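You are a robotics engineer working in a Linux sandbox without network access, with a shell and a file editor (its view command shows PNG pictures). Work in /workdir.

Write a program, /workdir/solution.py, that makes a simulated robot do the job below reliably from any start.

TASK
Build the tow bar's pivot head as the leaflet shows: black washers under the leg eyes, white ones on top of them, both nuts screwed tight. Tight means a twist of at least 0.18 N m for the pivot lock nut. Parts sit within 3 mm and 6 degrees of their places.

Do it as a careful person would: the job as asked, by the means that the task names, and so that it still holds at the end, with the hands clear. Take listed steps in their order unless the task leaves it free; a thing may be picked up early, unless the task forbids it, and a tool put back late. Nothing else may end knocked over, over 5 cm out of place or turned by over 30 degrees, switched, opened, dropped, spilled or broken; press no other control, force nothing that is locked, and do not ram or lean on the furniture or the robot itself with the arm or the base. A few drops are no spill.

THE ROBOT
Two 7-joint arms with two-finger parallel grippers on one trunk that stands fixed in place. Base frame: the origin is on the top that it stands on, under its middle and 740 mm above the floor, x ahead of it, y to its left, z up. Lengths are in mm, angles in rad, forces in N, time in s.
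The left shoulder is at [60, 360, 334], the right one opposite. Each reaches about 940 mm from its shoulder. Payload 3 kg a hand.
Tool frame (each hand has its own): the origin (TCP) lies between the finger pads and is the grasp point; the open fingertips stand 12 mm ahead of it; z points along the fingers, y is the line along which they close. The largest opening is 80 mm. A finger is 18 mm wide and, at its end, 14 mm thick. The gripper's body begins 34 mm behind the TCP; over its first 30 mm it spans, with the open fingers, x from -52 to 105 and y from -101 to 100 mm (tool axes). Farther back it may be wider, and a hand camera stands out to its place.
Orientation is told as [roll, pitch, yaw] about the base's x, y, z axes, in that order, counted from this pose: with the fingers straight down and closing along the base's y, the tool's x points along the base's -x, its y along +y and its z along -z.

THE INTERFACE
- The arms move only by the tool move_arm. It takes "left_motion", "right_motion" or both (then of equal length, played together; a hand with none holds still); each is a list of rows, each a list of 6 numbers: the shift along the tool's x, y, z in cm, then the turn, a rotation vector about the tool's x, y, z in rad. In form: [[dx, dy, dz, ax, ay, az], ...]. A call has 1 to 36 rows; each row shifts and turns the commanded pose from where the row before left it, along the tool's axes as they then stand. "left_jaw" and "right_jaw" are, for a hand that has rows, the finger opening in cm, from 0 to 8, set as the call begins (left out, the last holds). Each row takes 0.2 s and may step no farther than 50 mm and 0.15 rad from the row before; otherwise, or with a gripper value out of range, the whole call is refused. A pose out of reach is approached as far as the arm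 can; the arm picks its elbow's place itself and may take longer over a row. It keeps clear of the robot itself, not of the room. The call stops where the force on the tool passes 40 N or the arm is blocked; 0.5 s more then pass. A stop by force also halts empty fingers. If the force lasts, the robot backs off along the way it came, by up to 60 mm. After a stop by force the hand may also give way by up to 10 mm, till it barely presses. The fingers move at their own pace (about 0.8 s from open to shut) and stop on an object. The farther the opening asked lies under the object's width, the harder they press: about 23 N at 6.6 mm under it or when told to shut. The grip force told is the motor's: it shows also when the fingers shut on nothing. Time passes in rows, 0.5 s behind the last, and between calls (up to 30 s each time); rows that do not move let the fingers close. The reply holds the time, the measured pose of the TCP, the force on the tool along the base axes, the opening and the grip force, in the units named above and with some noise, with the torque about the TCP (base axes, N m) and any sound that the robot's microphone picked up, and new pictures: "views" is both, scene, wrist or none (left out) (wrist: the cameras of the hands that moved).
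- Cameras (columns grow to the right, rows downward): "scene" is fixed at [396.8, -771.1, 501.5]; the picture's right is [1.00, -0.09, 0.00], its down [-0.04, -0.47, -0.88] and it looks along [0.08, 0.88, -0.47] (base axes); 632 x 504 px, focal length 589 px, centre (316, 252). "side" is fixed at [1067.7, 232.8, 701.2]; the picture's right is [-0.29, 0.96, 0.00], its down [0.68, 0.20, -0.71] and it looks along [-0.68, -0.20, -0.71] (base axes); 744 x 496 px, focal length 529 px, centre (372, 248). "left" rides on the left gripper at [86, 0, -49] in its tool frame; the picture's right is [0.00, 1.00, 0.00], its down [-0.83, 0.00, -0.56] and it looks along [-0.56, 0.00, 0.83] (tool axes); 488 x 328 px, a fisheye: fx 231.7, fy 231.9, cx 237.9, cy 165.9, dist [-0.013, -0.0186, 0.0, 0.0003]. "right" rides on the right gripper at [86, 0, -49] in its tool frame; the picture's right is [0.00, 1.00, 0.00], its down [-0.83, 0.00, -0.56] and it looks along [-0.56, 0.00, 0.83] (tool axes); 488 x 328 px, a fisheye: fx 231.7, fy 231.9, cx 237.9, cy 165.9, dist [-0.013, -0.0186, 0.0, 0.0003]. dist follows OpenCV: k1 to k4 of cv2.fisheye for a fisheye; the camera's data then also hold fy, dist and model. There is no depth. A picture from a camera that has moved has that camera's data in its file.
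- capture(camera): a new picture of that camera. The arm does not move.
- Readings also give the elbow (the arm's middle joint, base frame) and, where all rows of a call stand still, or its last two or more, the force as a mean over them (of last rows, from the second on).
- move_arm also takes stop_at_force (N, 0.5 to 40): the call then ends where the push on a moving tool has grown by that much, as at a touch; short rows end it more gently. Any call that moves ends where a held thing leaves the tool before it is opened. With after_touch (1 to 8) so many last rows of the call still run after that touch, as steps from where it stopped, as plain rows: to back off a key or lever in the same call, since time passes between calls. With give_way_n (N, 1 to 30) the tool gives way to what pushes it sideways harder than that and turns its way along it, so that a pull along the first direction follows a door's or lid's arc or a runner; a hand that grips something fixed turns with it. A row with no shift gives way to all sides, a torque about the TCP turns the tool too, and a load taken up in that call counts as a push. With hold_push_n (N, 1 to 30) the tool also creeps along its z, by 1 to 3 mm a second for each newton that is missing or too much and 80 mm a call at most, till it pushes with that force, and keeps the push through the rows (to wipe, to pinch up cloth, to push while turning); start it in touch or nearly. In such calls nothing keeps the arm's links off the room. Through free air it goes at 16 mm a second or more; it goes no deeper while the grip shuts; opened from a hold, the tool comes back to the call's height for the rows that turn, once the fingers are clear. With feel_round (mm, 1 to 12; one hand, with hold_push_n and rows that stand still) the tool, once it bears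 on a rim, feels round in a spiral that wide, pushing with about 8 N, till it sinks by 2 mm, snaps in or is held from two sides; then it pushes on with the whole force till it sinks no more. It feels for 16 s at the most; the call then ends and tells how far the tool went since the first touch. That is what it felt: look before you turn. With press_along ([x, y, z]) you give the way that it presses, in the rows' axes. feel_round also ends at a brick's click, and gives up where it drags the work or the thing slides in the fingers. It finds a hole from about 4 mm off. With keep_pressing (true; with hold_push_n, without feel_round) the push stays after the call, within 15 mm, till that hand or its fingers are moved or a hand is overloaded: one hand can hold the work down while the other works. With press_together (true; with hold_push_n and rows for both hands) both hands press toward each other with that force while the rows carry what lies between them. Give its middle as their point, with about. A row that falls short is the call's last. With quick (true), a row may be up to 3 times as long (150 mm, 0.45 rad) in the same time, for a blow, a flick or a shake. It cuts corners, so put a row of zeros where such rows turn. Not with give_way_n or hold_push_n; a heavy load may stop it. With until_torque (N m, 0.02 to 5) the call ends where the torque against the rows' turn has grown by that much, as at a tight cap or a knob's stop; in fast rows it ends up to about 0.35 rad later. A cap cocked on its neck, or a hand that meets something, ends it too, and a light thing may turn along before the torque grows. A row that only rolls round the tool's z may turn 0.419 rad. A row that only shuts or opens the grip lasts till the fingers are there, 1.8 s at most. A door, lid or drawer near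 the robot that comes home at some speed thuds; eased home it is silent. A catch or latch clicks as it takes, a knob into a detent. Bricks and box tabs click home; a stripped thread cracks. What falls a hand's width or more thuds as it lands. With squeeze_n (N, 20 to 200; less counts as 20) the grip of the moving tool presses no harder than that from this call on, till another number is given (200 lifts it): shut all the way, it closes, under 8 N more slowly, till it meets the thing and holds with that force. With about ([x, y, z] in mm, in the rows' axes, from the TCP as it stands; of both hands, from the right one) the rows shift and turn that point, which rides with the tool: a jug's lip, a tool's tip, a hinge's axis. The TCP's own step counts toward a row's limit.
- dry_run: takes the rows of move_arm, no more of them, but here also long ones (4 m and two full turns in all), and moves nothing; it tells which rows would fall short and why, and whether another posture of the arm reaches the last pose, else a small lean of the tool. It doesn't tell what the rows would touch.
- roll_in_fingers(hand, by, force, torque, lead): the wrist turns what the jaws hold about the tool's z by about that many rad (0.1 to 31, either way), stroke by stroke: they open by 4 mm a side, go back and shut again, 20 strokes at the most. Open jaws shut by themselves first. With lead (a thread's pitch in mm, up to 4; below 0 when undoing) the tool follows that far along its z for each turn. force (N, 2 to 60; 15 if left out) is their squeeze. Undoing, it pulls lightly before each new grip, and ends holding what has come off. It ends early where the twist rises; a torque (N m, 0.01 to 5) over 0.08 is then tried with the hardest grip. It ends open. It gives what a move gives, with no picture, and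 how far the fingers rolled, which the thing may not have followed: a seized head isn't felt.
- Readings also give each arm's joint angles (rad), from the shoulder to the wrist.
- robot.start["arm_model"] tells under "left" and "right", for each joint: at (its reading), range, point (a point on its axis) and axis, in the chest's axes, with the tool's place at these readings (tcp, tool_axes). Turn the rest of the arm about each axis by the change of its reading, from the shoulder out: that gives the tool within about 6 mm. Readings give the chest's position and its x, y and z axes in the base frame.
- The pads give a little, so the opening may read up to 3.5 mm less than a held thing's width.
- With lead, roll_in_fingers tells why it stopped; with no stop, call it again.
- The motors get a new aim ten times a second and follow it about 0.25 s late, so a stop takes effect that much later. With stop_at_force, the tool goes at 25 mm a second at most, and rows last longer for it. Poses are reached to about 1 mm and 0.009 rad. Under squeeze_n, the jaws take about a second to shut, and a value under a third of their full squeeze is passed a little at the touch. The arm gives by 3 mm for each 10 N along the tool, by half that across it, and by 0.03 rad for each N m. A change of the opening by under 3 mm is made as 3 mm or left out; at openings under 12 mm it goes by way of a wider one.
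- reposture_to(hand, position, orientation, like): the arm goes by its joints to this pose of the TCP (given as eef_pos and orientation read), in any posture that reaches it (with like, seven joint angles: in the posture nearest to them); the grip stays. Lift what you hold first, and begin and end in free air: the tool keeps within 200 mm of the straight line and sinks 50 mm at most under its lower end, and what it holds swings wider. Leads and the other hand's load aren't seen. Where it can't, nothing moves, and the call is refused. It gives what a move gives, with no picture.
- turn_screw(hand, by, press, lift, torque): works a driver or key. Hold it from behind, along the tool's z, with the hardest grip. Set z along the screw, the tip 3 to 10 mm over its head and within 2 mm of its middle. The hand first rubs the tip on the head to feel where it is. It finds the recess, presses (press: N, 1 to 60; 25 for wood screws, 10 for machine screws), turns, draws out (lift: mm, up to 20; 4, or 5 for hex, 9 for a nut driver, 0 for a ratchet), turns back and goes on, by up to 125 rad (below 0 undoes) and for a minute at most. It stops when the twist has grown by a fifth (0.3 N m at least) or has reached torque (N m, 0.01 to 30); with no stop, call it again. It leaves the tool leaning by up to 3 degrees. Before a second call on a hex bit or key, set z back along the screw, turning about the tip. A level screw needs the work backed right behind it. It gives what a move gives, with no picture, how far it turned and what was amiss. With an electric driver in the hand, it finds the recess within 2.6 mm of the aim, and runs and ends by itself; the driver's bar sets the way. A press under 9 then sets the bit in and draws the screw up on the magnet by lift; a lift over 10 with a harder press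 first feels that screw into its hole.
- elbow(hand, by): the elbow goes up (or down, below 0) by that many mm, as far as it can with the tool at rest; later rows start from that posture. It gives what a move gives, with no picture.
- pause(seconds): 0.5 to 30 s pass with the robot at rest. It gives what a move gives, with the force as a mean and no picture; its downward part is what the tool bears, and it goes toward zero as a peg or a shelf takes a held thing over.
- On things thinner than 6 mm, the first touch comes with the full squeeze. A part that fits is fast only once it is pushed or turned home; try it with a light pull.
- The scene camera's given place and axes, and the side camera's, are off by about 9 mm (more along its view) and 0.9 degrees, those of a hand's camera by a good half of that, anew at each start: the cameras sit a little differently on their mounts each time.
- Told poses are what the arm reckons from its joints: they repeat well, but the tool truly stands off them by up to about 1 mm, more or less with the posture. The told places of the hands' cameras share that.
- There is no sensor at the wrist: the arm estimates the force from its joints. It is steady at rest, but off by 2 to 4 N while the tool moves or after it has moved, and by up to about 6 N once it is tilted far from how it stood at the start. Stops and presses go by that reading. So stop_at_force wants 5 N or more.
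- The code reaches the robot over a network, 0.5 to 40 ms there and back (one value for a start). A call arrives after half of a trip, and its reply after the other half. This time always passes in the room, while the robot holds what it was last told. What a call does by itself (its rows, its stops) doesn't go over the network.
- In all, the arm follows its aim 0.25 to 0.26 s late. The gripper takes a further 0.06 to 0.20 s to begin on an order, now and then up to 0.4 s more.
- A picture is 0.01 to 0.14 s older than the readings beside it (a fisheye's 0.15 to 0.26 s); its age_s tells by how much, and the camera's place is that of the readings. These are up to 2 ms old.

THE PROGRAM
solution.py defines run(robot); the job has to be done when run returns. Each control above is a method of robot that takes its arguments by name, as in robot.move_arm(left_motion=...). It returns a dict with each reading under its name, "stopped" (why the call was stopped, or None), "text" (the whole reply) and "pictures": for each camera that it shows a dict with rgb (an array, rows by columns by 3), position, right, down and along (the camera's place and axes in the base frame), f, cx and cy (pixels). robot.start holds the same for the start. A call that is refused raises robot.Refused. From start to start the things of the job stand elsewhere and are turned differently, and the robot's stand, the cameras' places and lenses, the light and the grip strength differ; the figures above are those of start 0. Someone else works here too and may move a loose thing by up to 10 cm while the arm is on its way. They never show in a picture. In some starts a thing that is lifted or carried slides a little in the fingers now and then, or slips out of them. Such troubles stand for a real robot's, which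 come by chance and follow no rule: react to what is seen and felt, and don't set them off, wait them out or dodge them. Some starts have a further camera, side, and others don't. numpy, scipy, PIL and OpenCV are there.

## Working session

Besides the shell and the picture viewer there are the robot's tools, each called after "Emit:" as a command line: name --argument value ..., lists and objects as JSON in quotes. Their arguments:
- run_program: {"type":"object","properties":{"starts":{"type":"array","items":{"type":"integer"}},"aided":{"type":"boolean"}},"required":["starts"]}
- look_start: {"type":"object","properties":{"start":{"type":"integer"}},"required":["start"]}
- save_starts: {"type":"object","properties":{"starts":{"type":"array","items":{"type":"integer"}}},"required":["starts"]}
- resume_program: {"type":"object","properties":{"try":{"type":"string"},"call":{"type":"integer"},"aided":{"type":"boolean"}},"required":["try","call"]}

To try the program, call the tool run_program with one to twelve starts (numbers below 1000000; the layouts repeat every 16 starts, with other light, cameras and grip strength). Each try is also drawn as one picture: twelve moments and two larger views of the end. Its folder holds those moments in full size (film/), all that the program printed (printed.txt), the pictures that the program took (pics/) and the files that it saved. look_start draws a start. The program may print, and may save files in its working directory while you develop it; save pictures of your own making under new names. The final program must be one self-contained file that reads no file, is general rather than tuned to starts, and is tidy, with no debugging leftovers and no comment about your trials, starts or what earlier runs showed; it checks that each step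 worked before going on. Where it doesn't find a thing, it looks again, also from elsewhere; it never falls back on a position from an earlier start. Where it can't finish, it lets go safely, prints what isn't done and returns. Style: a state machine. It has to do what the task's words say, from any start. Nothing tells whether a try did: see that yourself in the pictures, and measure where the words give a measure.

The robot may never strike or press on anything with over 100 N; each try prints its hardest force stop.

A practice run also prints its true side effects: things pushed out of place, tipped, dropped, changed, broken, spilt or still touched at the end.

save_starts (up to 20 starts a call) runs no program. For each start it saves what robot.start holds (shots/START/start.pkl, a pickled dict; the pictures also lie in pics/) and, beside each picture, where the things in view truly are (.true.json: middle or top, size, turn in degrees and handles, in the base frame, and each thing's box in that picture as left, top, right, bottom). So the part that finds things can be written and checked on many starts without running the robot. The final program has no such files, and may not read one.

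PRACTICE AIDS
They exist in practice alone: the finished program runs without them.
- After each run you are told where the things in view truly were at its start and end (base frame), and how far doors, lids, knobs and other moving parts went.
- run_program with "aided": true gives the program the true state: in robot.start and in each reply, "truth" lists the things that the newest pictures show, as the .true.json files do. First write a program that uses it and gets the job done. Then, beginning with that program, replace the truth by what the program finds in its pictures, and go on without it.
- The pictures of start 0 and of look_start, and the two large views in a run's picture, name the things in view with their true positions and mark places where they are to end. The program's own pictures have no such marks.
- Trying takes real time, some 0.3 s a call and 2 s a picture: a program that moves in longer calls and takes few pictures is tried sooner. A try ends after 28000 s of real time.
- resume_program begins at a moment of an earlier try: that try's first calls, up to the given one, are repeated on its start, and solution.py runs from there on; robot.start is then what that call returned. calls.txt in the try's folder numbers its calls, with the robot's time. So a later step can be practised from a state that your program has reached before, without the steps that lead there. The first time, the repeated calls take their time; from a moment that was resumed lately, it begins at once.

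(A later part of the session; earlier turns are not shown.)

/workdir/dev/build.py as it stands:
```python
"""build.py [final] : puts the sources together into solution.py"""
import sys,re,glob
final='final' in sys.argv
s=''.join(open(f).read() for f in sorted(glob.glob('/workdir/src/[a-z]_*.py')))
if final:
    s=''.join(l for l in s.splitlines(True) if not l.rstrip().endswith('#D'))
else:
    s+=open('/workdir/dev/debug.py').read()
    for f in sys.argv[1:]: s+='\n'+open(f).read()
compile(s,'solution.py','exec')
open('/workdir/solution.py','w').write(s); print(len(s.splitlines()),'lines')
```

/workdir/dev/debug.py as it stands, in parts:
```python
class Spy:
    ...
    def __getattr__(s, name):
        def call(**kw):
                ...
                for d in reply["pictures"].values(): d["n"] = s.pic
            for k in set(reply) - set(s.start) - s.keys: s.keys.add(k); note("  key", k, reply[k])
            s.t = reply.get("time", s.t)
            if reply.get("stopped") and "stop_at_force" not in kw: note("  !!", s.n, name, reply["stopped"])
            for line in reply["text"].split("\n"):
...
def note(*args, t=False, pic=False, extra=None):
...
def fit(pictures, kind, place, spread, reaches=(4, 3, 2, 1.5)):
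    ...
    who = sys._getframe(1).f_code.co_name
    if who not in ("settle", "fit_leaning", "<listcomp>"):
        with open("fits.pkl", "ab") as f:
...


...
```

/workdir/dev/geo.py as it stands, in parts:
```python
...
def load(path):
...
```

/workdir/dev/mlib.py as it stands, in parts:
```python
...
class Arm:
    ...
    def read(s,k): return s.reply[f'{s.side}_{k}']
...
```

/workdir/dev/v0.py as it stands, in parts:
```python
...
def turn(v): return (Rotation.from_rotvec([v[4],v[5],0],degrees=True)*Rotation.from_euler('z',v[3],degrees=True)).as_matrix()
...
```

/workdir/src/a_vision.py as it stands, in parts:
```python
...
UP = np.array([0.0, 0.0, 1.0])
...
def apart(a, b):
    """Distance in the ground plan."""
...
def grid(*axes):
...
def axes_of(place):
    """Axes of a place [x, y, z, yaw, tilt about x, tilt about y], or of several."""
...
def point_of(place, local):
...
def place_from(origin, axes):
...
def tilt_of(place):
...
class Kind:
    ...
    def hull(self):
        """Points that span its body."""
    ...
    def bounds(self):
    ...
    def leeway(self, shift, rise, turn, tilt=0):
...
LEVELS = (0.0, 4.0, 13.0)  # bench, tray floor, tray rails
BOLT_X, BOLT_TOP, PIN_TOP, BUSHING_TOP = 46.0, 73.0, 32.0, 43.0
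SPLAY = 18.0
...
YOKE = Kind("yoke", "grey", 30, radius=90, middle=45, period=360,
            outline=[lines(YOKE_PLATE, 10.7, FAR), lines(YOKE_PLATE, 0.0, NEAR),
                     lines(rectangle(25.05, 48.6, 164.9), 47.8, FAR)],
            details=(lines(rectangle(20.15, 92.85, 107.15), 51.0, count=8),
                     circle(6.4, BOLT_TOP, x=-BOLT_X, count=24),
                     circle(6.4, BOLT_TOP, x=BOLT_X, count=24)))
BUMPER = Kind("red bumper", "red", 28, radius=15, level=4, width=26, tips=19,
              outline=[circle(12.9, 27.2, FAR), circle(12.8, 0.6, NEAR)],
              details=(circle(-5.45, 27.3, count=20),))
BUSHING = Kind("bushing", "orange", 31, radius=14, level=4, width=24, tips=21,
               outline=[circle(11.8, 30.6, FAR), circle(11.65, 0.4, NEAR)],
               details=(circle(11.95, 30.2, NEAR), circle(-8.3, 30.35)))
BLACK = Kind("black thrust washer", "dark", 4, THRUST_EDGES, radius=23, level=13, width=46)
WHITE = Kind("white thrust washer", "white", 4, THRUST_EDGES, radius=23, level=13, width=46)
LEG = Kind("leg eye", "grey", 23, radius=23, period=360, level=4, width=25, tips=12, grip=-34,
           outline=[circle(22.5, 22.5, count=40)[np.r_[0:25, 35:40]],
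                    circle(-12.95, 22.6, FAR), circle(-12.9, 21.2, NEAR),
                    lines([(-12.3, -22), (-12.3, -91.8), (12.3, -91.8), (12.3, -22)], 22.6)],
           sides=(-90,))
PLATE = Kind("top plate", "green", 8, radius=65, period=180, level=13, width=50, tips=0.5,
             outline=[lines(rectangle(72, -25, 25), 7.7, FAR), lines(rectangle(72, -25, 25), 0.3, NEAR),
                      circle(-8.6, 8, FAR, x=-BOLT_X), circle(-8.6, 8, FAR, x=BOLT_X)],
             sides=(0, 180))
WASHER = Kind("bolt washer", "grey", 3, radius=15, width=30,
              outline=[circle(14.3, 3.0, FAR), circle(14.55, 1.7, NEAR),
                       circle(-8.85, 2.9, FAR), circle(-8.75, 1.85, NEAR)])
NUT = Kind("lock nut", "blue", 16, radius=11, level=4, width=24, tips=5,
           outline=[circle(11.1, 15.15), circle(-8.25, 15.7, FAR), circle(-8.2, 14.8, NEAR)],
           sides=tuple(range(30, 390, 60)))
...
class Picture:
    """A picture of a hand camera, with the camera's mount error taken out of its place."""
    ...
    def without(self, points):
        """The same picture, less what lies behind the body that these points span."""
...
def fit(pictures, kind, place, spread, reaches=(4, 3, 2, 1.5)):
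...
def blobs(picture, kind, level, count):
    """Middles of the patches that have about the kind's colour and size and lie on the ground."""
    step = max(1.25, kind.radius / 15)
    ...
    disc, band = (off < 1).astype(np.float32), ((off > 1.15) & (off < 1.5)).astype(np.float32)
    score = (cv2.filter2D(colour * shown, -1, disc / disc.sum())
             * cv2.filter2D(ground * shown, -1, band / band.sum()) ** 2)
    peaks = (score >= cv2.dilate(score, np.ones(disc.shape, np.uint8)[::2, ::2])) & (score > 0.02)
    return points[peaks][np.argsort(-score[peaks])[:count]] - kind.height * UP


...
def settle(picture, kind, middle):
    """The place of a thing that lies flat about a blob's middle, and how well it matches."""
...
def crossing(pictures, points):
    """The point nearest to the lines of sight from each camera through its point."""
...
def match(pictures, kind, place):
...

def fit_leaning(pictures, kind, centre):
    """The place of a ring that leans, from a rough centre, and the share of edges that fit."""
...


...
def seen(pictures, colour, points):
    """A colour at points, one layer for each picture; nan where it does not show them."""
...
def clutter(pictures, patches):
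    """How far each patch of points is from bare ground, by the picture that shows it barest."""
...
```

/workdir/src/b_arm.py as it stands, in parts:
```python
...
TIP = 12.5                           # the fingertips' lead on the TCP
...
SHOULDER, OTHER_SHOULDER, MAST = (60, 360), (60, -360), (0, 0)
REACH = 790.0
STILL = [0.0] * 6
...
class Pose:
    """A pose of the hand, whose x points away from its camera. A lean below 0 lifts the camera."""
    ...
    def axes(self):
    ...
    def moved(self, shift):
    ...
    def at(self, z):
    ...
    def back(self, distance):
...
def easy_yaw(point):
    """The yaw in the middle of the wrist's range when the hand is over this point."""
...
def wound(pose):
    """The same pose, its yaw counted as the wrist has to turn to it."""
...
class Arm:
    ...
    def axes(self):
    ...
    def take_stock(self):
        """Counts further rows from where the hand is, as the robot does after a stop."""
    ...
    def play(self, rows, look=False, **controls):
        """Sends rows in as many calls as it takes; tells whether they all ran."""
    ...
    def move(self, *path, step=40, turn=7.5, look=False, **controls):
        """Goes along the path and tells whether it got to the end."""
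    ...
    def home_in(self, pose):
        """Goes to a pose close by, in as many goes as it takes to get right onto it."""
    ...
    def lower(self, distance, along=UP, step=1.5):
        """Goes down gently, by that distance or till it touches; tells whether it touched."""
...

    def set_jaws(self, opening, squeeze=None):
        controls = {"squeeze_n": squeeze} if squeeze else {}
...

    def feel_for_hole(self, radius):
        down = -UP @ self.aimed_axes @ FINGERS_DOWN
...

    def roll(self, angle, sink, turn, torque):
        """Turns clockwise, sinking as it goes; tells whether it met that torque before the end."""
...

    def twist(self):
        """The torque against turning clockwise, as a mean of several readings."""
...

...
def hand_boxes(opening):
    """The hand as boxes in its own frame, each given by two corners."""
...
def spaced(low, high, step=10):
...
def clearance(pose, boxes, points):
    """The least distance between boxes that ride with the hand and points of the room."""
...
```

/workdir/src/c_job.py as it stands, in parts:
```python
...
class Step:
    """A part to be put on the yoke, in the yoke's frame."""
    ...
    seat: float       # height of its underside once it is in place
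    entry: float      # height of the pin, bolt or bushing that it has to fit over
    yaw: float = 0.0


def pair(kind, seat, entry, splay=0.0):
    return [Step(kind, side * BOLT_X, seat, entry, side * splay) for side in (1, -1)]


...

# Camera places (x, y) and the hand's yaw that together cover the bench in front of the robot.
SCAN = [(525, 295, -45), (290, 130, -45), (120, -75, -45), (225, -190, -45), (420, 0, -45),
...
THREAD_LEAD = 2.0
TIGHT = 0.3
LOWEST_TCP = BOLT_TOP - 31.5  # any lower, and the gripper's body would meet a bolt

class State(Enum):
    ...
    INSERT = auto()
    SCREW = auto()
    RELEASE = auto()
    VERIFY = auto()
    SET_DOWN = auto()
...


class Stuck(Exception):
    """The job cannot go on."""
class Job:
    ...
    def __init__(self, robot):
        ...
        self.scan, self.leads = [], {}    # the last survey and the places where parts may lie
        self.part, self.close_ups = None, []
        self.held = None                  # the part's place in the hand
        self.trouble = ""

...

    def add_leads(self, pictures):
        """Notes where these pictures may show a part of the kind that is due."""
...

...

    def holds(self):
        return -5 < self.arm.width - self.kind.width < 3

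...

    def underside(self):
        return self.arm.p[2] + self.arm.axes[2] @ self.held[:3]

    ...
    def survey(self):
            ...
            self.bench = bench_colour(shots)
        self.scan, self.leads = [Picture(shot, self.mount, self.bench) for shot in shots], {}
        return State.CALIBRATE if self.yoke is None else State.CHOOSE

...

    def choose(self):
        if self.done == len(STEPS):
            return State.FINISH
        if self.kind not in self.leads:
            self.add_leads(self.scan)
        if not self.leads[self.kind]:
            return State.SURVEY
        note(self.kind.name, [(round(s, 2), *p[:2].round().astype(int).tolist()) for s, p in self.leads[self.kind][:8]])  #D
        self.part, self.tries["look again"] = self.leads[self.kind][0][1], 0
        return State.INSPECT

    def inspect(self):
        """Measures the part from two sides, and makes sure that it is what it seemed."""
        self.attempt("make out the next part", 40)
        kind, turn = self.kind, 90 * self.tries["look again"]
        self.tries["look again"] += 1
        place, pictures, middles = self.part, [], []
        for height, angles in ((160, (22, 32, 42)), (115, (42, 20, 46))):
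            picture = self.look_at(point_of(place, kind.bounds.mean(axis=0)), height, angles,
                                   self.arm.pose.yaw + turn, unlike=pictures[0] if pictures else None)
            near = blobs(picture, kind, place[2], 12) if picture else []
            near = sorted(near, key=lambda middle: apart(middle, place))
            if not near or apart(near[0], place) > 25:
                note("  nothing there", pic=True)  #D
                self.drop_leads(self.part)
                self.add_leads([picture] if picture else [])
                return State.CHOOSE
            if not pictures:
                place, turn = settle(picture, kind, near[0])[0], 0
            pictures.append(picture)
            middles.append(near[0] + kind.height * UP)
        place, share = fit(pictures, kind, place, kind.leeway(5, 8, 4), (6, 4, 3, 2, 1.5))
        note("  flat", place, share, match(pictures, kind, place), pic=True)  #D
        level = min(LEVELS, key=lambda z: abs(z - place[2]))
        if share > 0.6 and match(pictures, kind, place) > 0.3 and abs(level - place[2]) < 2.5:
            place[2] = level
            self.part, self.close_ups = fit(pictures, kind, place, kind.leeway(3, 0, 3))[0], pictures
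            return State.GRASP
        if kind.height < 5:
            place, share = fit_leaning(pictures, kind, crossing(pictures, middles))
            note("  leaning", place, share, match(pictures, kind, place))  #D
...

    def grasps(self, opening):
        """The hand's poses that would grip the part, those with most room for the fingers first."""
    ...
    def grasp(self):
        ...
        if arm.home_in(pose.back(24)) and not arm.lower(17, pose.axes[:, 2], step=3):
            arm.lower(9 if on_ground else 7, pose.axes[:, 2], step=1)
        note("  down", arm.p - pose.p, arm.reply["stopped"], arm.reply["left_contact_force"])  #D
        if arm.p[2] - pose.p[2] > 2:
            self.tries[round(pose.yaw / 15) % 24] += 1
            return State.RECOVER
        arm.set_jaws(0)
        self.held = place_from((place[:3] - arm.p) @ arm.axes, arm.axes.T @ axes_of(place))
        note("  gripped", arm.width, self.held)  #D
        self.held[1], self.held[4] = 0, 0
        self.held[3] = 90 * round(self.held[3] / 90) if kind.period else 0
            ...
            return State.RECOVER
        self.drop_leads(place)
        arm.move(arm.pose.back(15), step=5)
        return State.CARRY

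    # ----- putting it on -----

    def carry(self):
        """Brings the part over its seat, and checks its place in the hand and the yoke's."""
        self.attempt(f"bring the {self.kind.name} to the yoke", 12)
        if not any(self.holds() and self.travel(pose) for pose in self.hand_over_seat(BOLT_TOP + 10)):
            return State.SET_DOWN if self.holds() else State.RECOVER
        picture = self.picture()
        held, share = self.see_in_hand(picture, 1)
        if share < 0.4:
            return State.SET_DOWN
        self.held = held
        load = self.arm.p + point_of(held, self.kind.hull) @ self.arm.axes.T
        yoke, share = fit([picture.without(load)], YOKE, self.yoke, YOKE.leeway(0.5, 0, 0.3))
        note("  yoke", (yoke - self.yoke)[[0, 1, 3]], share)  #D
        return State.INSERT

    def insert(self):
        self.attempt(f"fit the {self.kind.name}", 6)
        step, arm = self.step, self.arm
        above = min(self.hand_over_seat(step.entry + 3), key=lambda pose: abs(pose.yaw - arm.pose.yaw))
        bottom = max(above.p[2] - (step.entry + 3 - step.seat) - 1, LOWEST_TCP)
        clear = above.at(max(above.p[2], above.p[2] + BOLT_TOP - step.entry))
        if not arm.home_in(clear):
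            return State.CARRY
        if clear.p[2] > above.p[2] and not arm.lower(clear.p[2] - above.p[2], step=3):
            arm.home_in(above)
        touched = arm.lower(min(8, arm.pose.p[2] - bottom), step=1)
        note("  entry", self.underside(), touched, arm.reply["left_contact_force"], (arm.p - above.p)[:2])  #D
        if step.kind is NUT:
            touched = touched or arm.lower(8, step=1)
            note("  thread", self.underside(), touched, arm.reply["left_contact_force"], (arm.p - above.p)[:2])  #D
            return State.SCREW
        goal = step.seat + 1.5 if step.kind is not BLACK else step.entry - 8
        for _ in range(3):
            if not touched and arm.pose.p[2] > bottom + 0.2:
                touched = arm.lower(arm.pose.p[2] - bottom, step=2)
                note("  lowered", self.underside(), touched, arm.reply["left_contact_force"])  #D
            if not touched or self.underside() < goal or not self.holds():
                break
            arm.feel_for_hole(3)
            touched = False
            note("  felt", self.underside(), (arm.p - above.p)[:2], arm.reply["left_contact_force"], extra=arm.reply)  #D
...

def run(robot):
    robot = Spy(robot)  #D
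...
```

```bash
cd /workdir; python3 - <<'EOF'
p='src/a_vision.py'; s=open(p).read()
s=s.replace('''    score = (cv2.filter2D(colour * shown, -1, disc / disc.sum())
             * cv2.filter2D(ground * shown, -1, band / band.sum()) ** 2)
''','''    other = np.maximum(ground, 0.4 * (1 - colour))
    score = (cv2.filter2D(colour * shown, -1, disc / disc.sum())
             * cv2.filter2D(other * shown, -1, band / band.sum()) ** 2)
''')
s=s.replace('''    """Middles of the patches that have about the kind's colour and size and lie on the ground."""''','''    """Middles of the patches that have about the kind's colour and size, the clearest first."""''')
s=s.replace('''def fit_leaning(''','''def fit_flat(pictures, kind, place):
    """The place of a thing that lies flat, from where the first picture alone has put it."""
    sight = place[:3] + kind.height * UP - pictures[0].p
    fits = []
    for level in (place[2], *LEVELS):
        guess = np.append(place[:3] + sight * (level - place[2]) / sight[2], place[3:])
        fits.append(fit(pictures, kind, guess, kind.leeway(4, 6, 4), (5, 3, 2, 1.5)))
    return max(fits, key=lambda result: result[1] + match(pictures, kind, result[0]))


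def fit_leaning(''')
open(p,'w').write(s)

p='src/b_arm.py'; s=open(p).read()
a=s.index('    def set_jaws('); b=s.index('    def feel_for_hole(')
s=s[:a]+'''    def set_jaws(self, opening):
        if not self.play([STILL] * 4, left_jaw=opening / 10):
            self.take_stock()

'''+s[b:]
a=s.index('    def roll('); b=s.index('    def twist(')
s=s[:a]+'''    def roll(self, angle, lead=0.0, turn=22):
        """Turns clockwise about the TCP, sinking by the lead for each turn."""
        end = replace(self.pose.moved(-lead * angle / 360 * UP), yaw=self.pose.yaw - angle)
        return self.move(end, turn=turn)

'''+s[b:]
open(p,'w').write(s)

p='src/c_job.py'; s=open(p).read()
s=s.replace('''TIGHT = 0.3
''','''TIGHT = 0.18
WRIST_SWING = 130
''')
s=s.replace('''    SCREW = auto()
''','''    SCREW = auto()
    TIGHTEN = auto()
''')
s=s.replace('''        self.part, self.close_ups = None, []
''','''        self.emptied = []                 # places that parts were taken from since then
        self.part, self.close_ups = None, []
''')
a=s.index('    def add_leads('); b=s.index('    def holds(')
s=s[:a]+'''    def leads_in(self, pictures, count=4):
        """Places, with a score, where these pictures may show a part of the kind that is due."""
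        leads = []
        for picture in pictures:
            for body in self.bodies_on_yoke():
                picture = picture.without(body)
            for middle in blobs(picture, self.kind, self.kind.level, count):
                place, share, gain = settle(picture, self.kind, middle)
                if share * gain > 0.03:
                    leads.append((share * gain, place))
        return leads

    def drop_leads(self, place):
        self.leads[self.kind] = [lead for lead in self.leads.get(self.kind, []) if apart(lead[1], place) > 22]

'''+s[b:]
s=s.replace('''        self.scan, self.leads = [Picture(shot, self.mount, self.bench) for shot in shots], {}
''','''        self.scan = [Picture(shot, self.mount, self.bench) for shot in shots]
        self.leads, self.emptied = {}, []
''')
a=s.index('    def choose('); b=s.index('    def grasps(')
s=s[:a]+'''    def choose(self):
        if self.done == len(STEPS):
            return State.FINISH
        if self.kind not in self.leads:
            self.leads[self.kind] = self.leads_in(self.scan)
            for place in self.emptied:
                self.drop_leads(place)
        if not self.leads[self.kind]:
            return State.SURVEY
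        note(self.kind.name, [(round(s, 2), *p[:2].round().astype(int).tolist()) for s, p in sorted(self.leads[self.kind], key=lambda l: -l[0])[:4]])  #D
        self.part = max(self.leads[self.kind], key=lambda lead: lead[0])[1]
        self.tries["look again"] = 0
        return State.INSPECT

    def inspect(self):
        """Measures the part from two sides, and makes sure that it is what it seemed."""
        self.attempt(f"make out a {self.kind.name}", 40)
        kind, middle = self.kind, self.kind.bounds.mean(axis=0)
        yaw = self.arm.pose.yaw + 90 * self.tries["look again"]
        self.tries["look again"] += 1
        first = self.look_at(point_of(self.part, middle), 160, (22, 32, 42), yaw)
        if not first:
            self.drop_leads(self.part)
            return State.CHOOSE
        near = [m for m in blobs(first, kind, self.part[2], 12) if apart(m, self.part) < 25]
        place, share, gain = max((settle(first, kind, m) for m in [self.part[:3], *near]),
                                 key=lambda result: result[1] * result[2])
        second = gain > 0.12 and self.look_at(point_of(place, middle), 115, (42, 20, 46), unlike=first)
        if not second:
            note("  nothing there", share, gain, pic=True)  #D
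            self.leads[kind] += self.leads_in([first])
            self.drop_leads(self.part)
            return State.CHOOSE
        self.close_ups = [first, second]
        place = self.measure(place)
        if place is not None:
            self.part = place
            return State.GRASP
        if self.tries["look again"] < 2:
            return State.INSPECT
        self.leads[kind] += self.leads_in([second])
        self.drop_leads(self.part)
        return State.CHOOSE

    def measure(self, rough):
        """The part's place by the close-ups, or None if they do not show such a part."""
        kind, pictures = self.kind, self.close_ups
        place, share = fit_flat(pictures, kind, rough)
        note("  flat", place, share, match(pictures, kind, place), pic=True)  #D
        level = min(LEVELS, key=lambda z: abs(z - place[2]))
        if share > 0.6 and match(pictures, kind, place) > 0.3 and abs(level - place[2]) < 2.5:
            place[2] = level
            return fit(pictures, kind, place, kind.leeway(3, 0, 3))[0]
        if kind.height < 5:
            middles = [min([rough[:3] + 25, *blobs(picture, kind, rough[2], 12)], key=lambda m: apart(m, rough))
                       for picture in pictures]
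            place, share = fit_leaning(pictures, kind, crossing(pictures, np.array(middles) + kind.height * UP))
            note("  leaning", place, share, match(pictures, kind, place))  #D
            if share > 0.6 and tilt_of(place) > 8 and place[2] < 40:
                return place
        return None

'''+s[b:]
s=s.replace('''            arm.lower(9 if on_ground else 7, pose.axes[:, 2], step=1)
''','''            arm.lower(10 if on_ground else 7, pose.axes[:, 2], step=1)
''')
s=s.replace('''            return State.RECOVER
        arm.set_jaws(0)
''','''            return State.RECOVER
        if arm.reply["stopped"]:
            arm.move(arm.pose.moved(0.6 * UP))
        arm.set_jaws(0)
''')
s=s.replace('''        note("  gripped", arm.width, self.held)  #D''','''        note("  gripped", arm.width, arm.reply["left_grip_force"], self.held)  #D''')
s=s.replace('''        self.drop_leads(place)
        arm.move(arm.pose.back(15), step=5)
        return State.CARRY
''','''        self.drop_leads(place)
        self.emptied.append(place)
        arm.move(arm.pose.back(15), step=5)
        return State.CARRY if abs(self.held[5]) < 8 else State.SET_DOWN
''')
a=s.index('    def carry('); b=s.index('def run(robot)')
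s=s[:a]+'''    def carry(self):
        """Brings the part over its seat, and checks its place in the hand and the yoke's."""
        self.attempt(f"bring the {self.kind.name} to the yoke", 12)
        if not any(self.holds() and self.travel(pose) for pose in self.hand_over_seat(BOLT_TOP + 10)):
            return State.SET_DOWN if self.holds() else State.RECOVER
        picture = self.picture()
        held, share = self.see_in_hand(picture, 1)
        if share < 0.4:
            held, share = self.see_in_hand(picture, 5)
        if share < 0.4:
            return State.SET_DOWN
        self.held = held
        if abs(held[5]) > (4 if self.kind is NUT else 8):
            return State.SET_DOWN
        yoke, share = fit([picture.without(self.load())], YOKE, self.yoke, YOKE.leeway(1, 0, 0.3))
        note("  yoke", (yoke - self.yoke)[[0, 1, 3]], share)  #D
        if share > 0.4:
            self.yoke = yoke
        return State.INSERT

    def insert(self):
        """Lowers the part over its pin or bolt, feeling for the hole where it catches."""
        self.attempt(f"fit the {self.kind.name}", 6)
        step, arm = self.step, self.arm
        above = min(self.hand_over_seat(step.entry + 3), key=lambda pose: abs(pose.yaw - arm.pose.yaw))
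        clear = above.moved((BOLT_TOP - step.entry) * UP)
        bottom = max(above.p[2] - (step.entry + 3 - step.seat) - 1.5, LOWEST_TCP)
        if step.entry < BOLT_TOP and arm.move(clear, step=8):
            arm.lower(BOLT_TOP - step.entry - 3, step=4)
        if self.holds() and (arm.reply["stopped"] or not arm.home_in(above)):
            arm.move(clear, step=8)
            return State.CARRY
        for again in range(3):
            if not self.holds():
                return State.RECOVER
            if again:
                arm.feel_for_hole(3)
                note("  felt", self.underside(), (arm.p - above.p)[:2], arm.reply["left_contact_force"], extra=arm.reply)  #D
            for reach, pace in ((6, 1), (80, 2)):
                if arm.pose.p[2] > bottom + 0.3 and arm.lower(min(reach, arm.pose.p[2] - bottom), step=pace):
                    break
            note("  lowered", self.underside(), bool(arm.reply["stopped"]), arm.reply["left_contact_force"], (arm.p - above.p)[:2])  #D
            if self.holds() and self.underside() < step.home:
                return State.SCREW if step.kind is NUT else State.RELEASE
        arm.move(arm.pose.at(clear.p[2]), step=5)
        return State.CARRY

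    def turn_nut(self, angle, turn):
        """Turns the nut on by up to that angle, with a new grip first if the wrist needs room."""
        arm, middle = self.arm, easy_yaw(self.arm.p)
        if arm.pose.yaw - (middle - WRIST_SWING) < 12:
            arm.set_jaws(NUT.width + 11)
            arm.roll(-60 * ((middle + WRIST_SWING - arm.pose.yaw) // 60))
            arm.set_jaws(0)
        angle = min(angle, arm.pose.yaw - (middle - WRIST_SWING))
        arm.roll(angle, THREAD_LEAD, turn)
        return angle

    def screw(self):
        """Runs the nut down till it is nearly on its washer."""
        left = (self.underside() - self.step.seat - 0.8) / THREAD_LEAD * 360
        while left > 1:
            left -= self.turn_nut(left, 22)
            note("  stroke", left, self.underside(), self.arm.width, self.arm.reply["left_contact_force"])  #D
        return State.TIGHTEN

    def tighten(self):
        """Turns on in small steps till the nut holds so fast that it forces the jaws apart."""
        arm, narrowest = self.arm, self.arm.width
        for _ in range(80):
            self.turn_nut(12, 6)
            narrowest = min(narrowest, arm.width)
            if arm.width > narrowest + 0.4:
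                break
        twist = arm.twist()
        note("  tight", _, twist, arm.width, narrowest, arm.reply["left_grip_force"], self.underside())  #D
        for _ in range(3):  #D
            self.arm.roll(3); note("    on", arm.twist(), arm.width)  #D
        arm.set_jaws(NUT.width + 11)
        twist -= arm.twist()
        note("  twist", twist)  #D
        return State.RELEASE

    def release(self):
        self.arm.set_jaws(self.kind.width + 11)
        self.held = None
        self.arm.move(self.arm.pose.at(max(self.arm.pose.p[2], BOLT_TOP) + 25), step=10)
        return State.VERIFY

    def verify(self):
        """Looks whether the part sits in its place, and where the yoke is now."""
        step, kind = self.step, self.kind
        yaw = self.yoke[3] + (180 if step.x > 0 else 0)
        target = point_of(self.yoke, (step.x, 0, step.seat + kind.height))
        first = self.look_at(target, 170 - target[2], (38, 44), yaw)
        second = self.look_at(target, 170 - target[2], (14, 20), unlike=first)
        pictures = [first, second]
        yoke, share = fit(pictures, YOKE, self.yoke, YOKE.leeway(1.5, 0, 1))
        note("  yoke", (yoke - self.yoke)[[0, 1, 3]], share, pic=True)  #D
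        self.yoke = yoke
        seat = self.seat_of(step)
        place, share = fit(pictures, kind, seat, kind.leeway(2, 3, 3, 3), (5, 3, 2, 1.5))
        note("  seated", place - seat, share, match(pictures, kind, place))  #D
        self.done += 1
        self.tries.clear()
        return State.CHOOSE

    # ----- when something goes wrong -----

    def bare_spots(self):
        """Places on the bench that the last survey showed bare, the nearest first."""
        spots = point_of(self.yoke, grid(np.arange(-300, 301, 20), np.arange(-180, 121, 20), [0]))
        patch = self.patch()
        bare = clutter(self.scan, spots[:, None] + patch) < 0.04
        room, boxes = self.obstacles(), hand_boxes(80)
        return [spot for spot in sorted(spots[bare], key=lambda spot: apart(spot, self.arm.p))
                if apart(spot, OTHER_SHOULDER) > 240 and apart(spot, SHOULDER) < REACH - 70
                and clearance(Pose(spot + TIP * UP, self.yoke[3]), boxes, room) > 15]

    def patch(self):
        """Points that cover the ground that the part and the fingers need."""
        radius = np.linalg.norm(self.kind.hull[:, :2] - (0, self.kind.grip), axis=1).max() + 24
        points = grid(spaced(-radius, radius, 4), spaced(-radius, radius, 4), [0])
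        return points[np.linalg.norm(points, axis=1) < radius]

    def set_down(self):
        """Lays the part level on a bare spot, so that it can be gripped anew."""
        self.attempt(f"lay the {self.kind.name} down", 6)
        arm, lean, tried = self.arm, float(np.clip(self.held[5], -50, 25)), []
        for spot in self.bare_spots():
            if not self.holds():
                return State.RECOVER
            if len(tried) == 6 or any(apart(spot, other) < 50 for other in tried):
                continue
            tried.append(spot)
            picture = self.look_at(spot, 150, (16, 28))
            if not picture or clutter([picture.without(self.load()), *self.scan], spot + self.patch()) > 0.05:
                continue
            poses = (wound(Pose(spot, arm.pose.yaw + turn, lean)) for turn in (0, 45, -45, 90, -90, 180))
            poses = (pose.moved(-pose.axes @ point_of(self.held, (0, self.kind.grip, 0))) for pose in poses)
            if any(self.holds() and self.travel(pose.moved(25 * UP), then=[pose.moved(5 * UP)], look=False)
                   for pose in poses):
                arm.lower(31)
                note("  set down", spot, arm.p, lean, self.underside(), arm.reply["stopped"])  #D
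                self.part = place_from(arm.p + arm.axes @ self.held[:3], arm.axes @ axes_of(self.held))
                self.part[[2, 4, 5]] = 0
                self.tries["look again"] = 0
                self.let_go()
                return State.INSPECT
        raise Stuck("found no bare spot to lay the part on")

    def let_go(self):
        self.arm.set_jaws(self.kind.width + 11)
        self.held = None
        self.arm.move(self.arm.pose.back(40), step=10)

    def recover(self):
        """Opens the hand, which has missed or lost the part, and looks about for the part."""
        self.attempt(f"keep hold of the {self.kind.name}", 8)
        note("  recover", self.arm.p, self.arm.width, extra=self.arm.reply)  #D
        below = self.arm.p * (1, 1, 0)
        self.let_go()
        pictures = [self.look_at(below, 230, (angle, 32)) for angle in (30, 8)]
        self.leads[self.kind] = self.leads_in([picture for picture in pictures if picture], 6)
        note("  looked about", pic=True)  #D
        return State.CHOOSE

    def finish(self):
        self.arm.move(self.arm.pose.at(220))
        print("The pivot head is built and both nuts are tight.")

    def give_up(self):
        print(f"Stopped: {self.trouble}. Not done:", ", ".join(s.kind.name for s in STEPS[self.done:]))


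'''+s[b:]
s=s.replace('''    def underside(self):
''','''    def load(self):
        return self.arm.p + point_of(self.held, self.kind.hull) @ self.arm.axes.T

    def underside(self):
''')
s=s.replace('''    entry: float      # height of the pin, bolt or bushing that it has to fit over
''','''    entry: float      # height of the pin, bolt or bushing that it has to fit over
    home: float       # once its underside is lower than this, it is well on
''')
a=s.index('def pair('); b=s.index('# Camera places')
s=s[:a]+'''def pair(kind, seat, entry, home, splay=0.0):
    return [Step(kind, side * BOLT_X, seat, entry, home, side * splay) for side in (1, -1)]


STEPS = [Step(BUMPER, 0, 12, PIN_TOP, 14),
         *pair(BUSHING, 12, BOLT_TOP, 14.5),
         *pair(BLACK, 12, BUSHING_TOP, 36),
         *pair(LEG, 16, BUSHING_TOP, 21, SPLAY),
         *pair(WHITE, 39, BUSHING_TOP, 41.3),
         Step(PLATE, 0, 43, BOLT_TOP, 46),
         *pair(WASHER, 51, BOLT_TOP, 56),
         *pair(NUT, 54, BOLT_TOP, 68.5)]

'''+s[b:]
open(p,'w').write(s)
p='dev/debug.py'; s=open(p).read()
s=s.replace('''            for k in set(reply) - set(s.start) - s.keys: s.keys.add(k); note("  key", k, reply[k])
''','''            for k in set(reply) - set(s.start) - s.keys:
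                if not any(w in k for w in ("stopped in", "mean force", "in reach", "went since")): s.keys.add(k); note("  key", k, reply[k])
''').replace('if reply.get("stopped") and "stop_at_force" not in kw:','if reply.get("stopped") and "as much as was asked" not in reply["stopped"] and "feel_round" not in kw:').replace('"<listcomp>"','"fit_flat"')
open(p,'w').write(s)
EOF
python3 dev/build.py; python3 -c "
import ast,builtins
src=open('solution.py').read(); t=ast.parse(src)
d={n.id for n in ast.walk(t) if isinstance(n,ast.Name) and isinstance(n.ctx,ast.Store)}|{n.name for n in ast.walk(t) if isinstance(n,(ast.FunctionDef,ast.ClassDef))}|{a.arg for n in ast.walk(t) if isinstance(n,ast.arguments) for a in n.args+n.kwonlyargs+[x for x in (n.vararg,n.kwarg) if x]}|{(a.asname or a.name) for n in ast.walk(t) if isinstance(n,(ast.Import,ast.ImportFrom)) for a in n.names}|set(dir(builtins))
print({n.id for n in ast.walk(t) if isinstance(n,ast.Name)}-d)
"
```

```text
1326 lines
{'trouble'}
```

```bash
cd /workdir; python3 - <<'EOF'
p='src/c_job.py'; s=open(p).read()
s=s.replace('''            if not picture or clutter([picture.without(self.load()), *self.scan], spot + self.patch()) > 0.05:
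                continue
''','''            if not picture or np.nansum(seen([picture.without(self.load())], "clutter", spot + self.patch())) > 0.05 * len(self.patch()):
                continue
''')
open(p,'w').write(s)
EOF
python3 dev/build.py
```

```text
1326 lines
```

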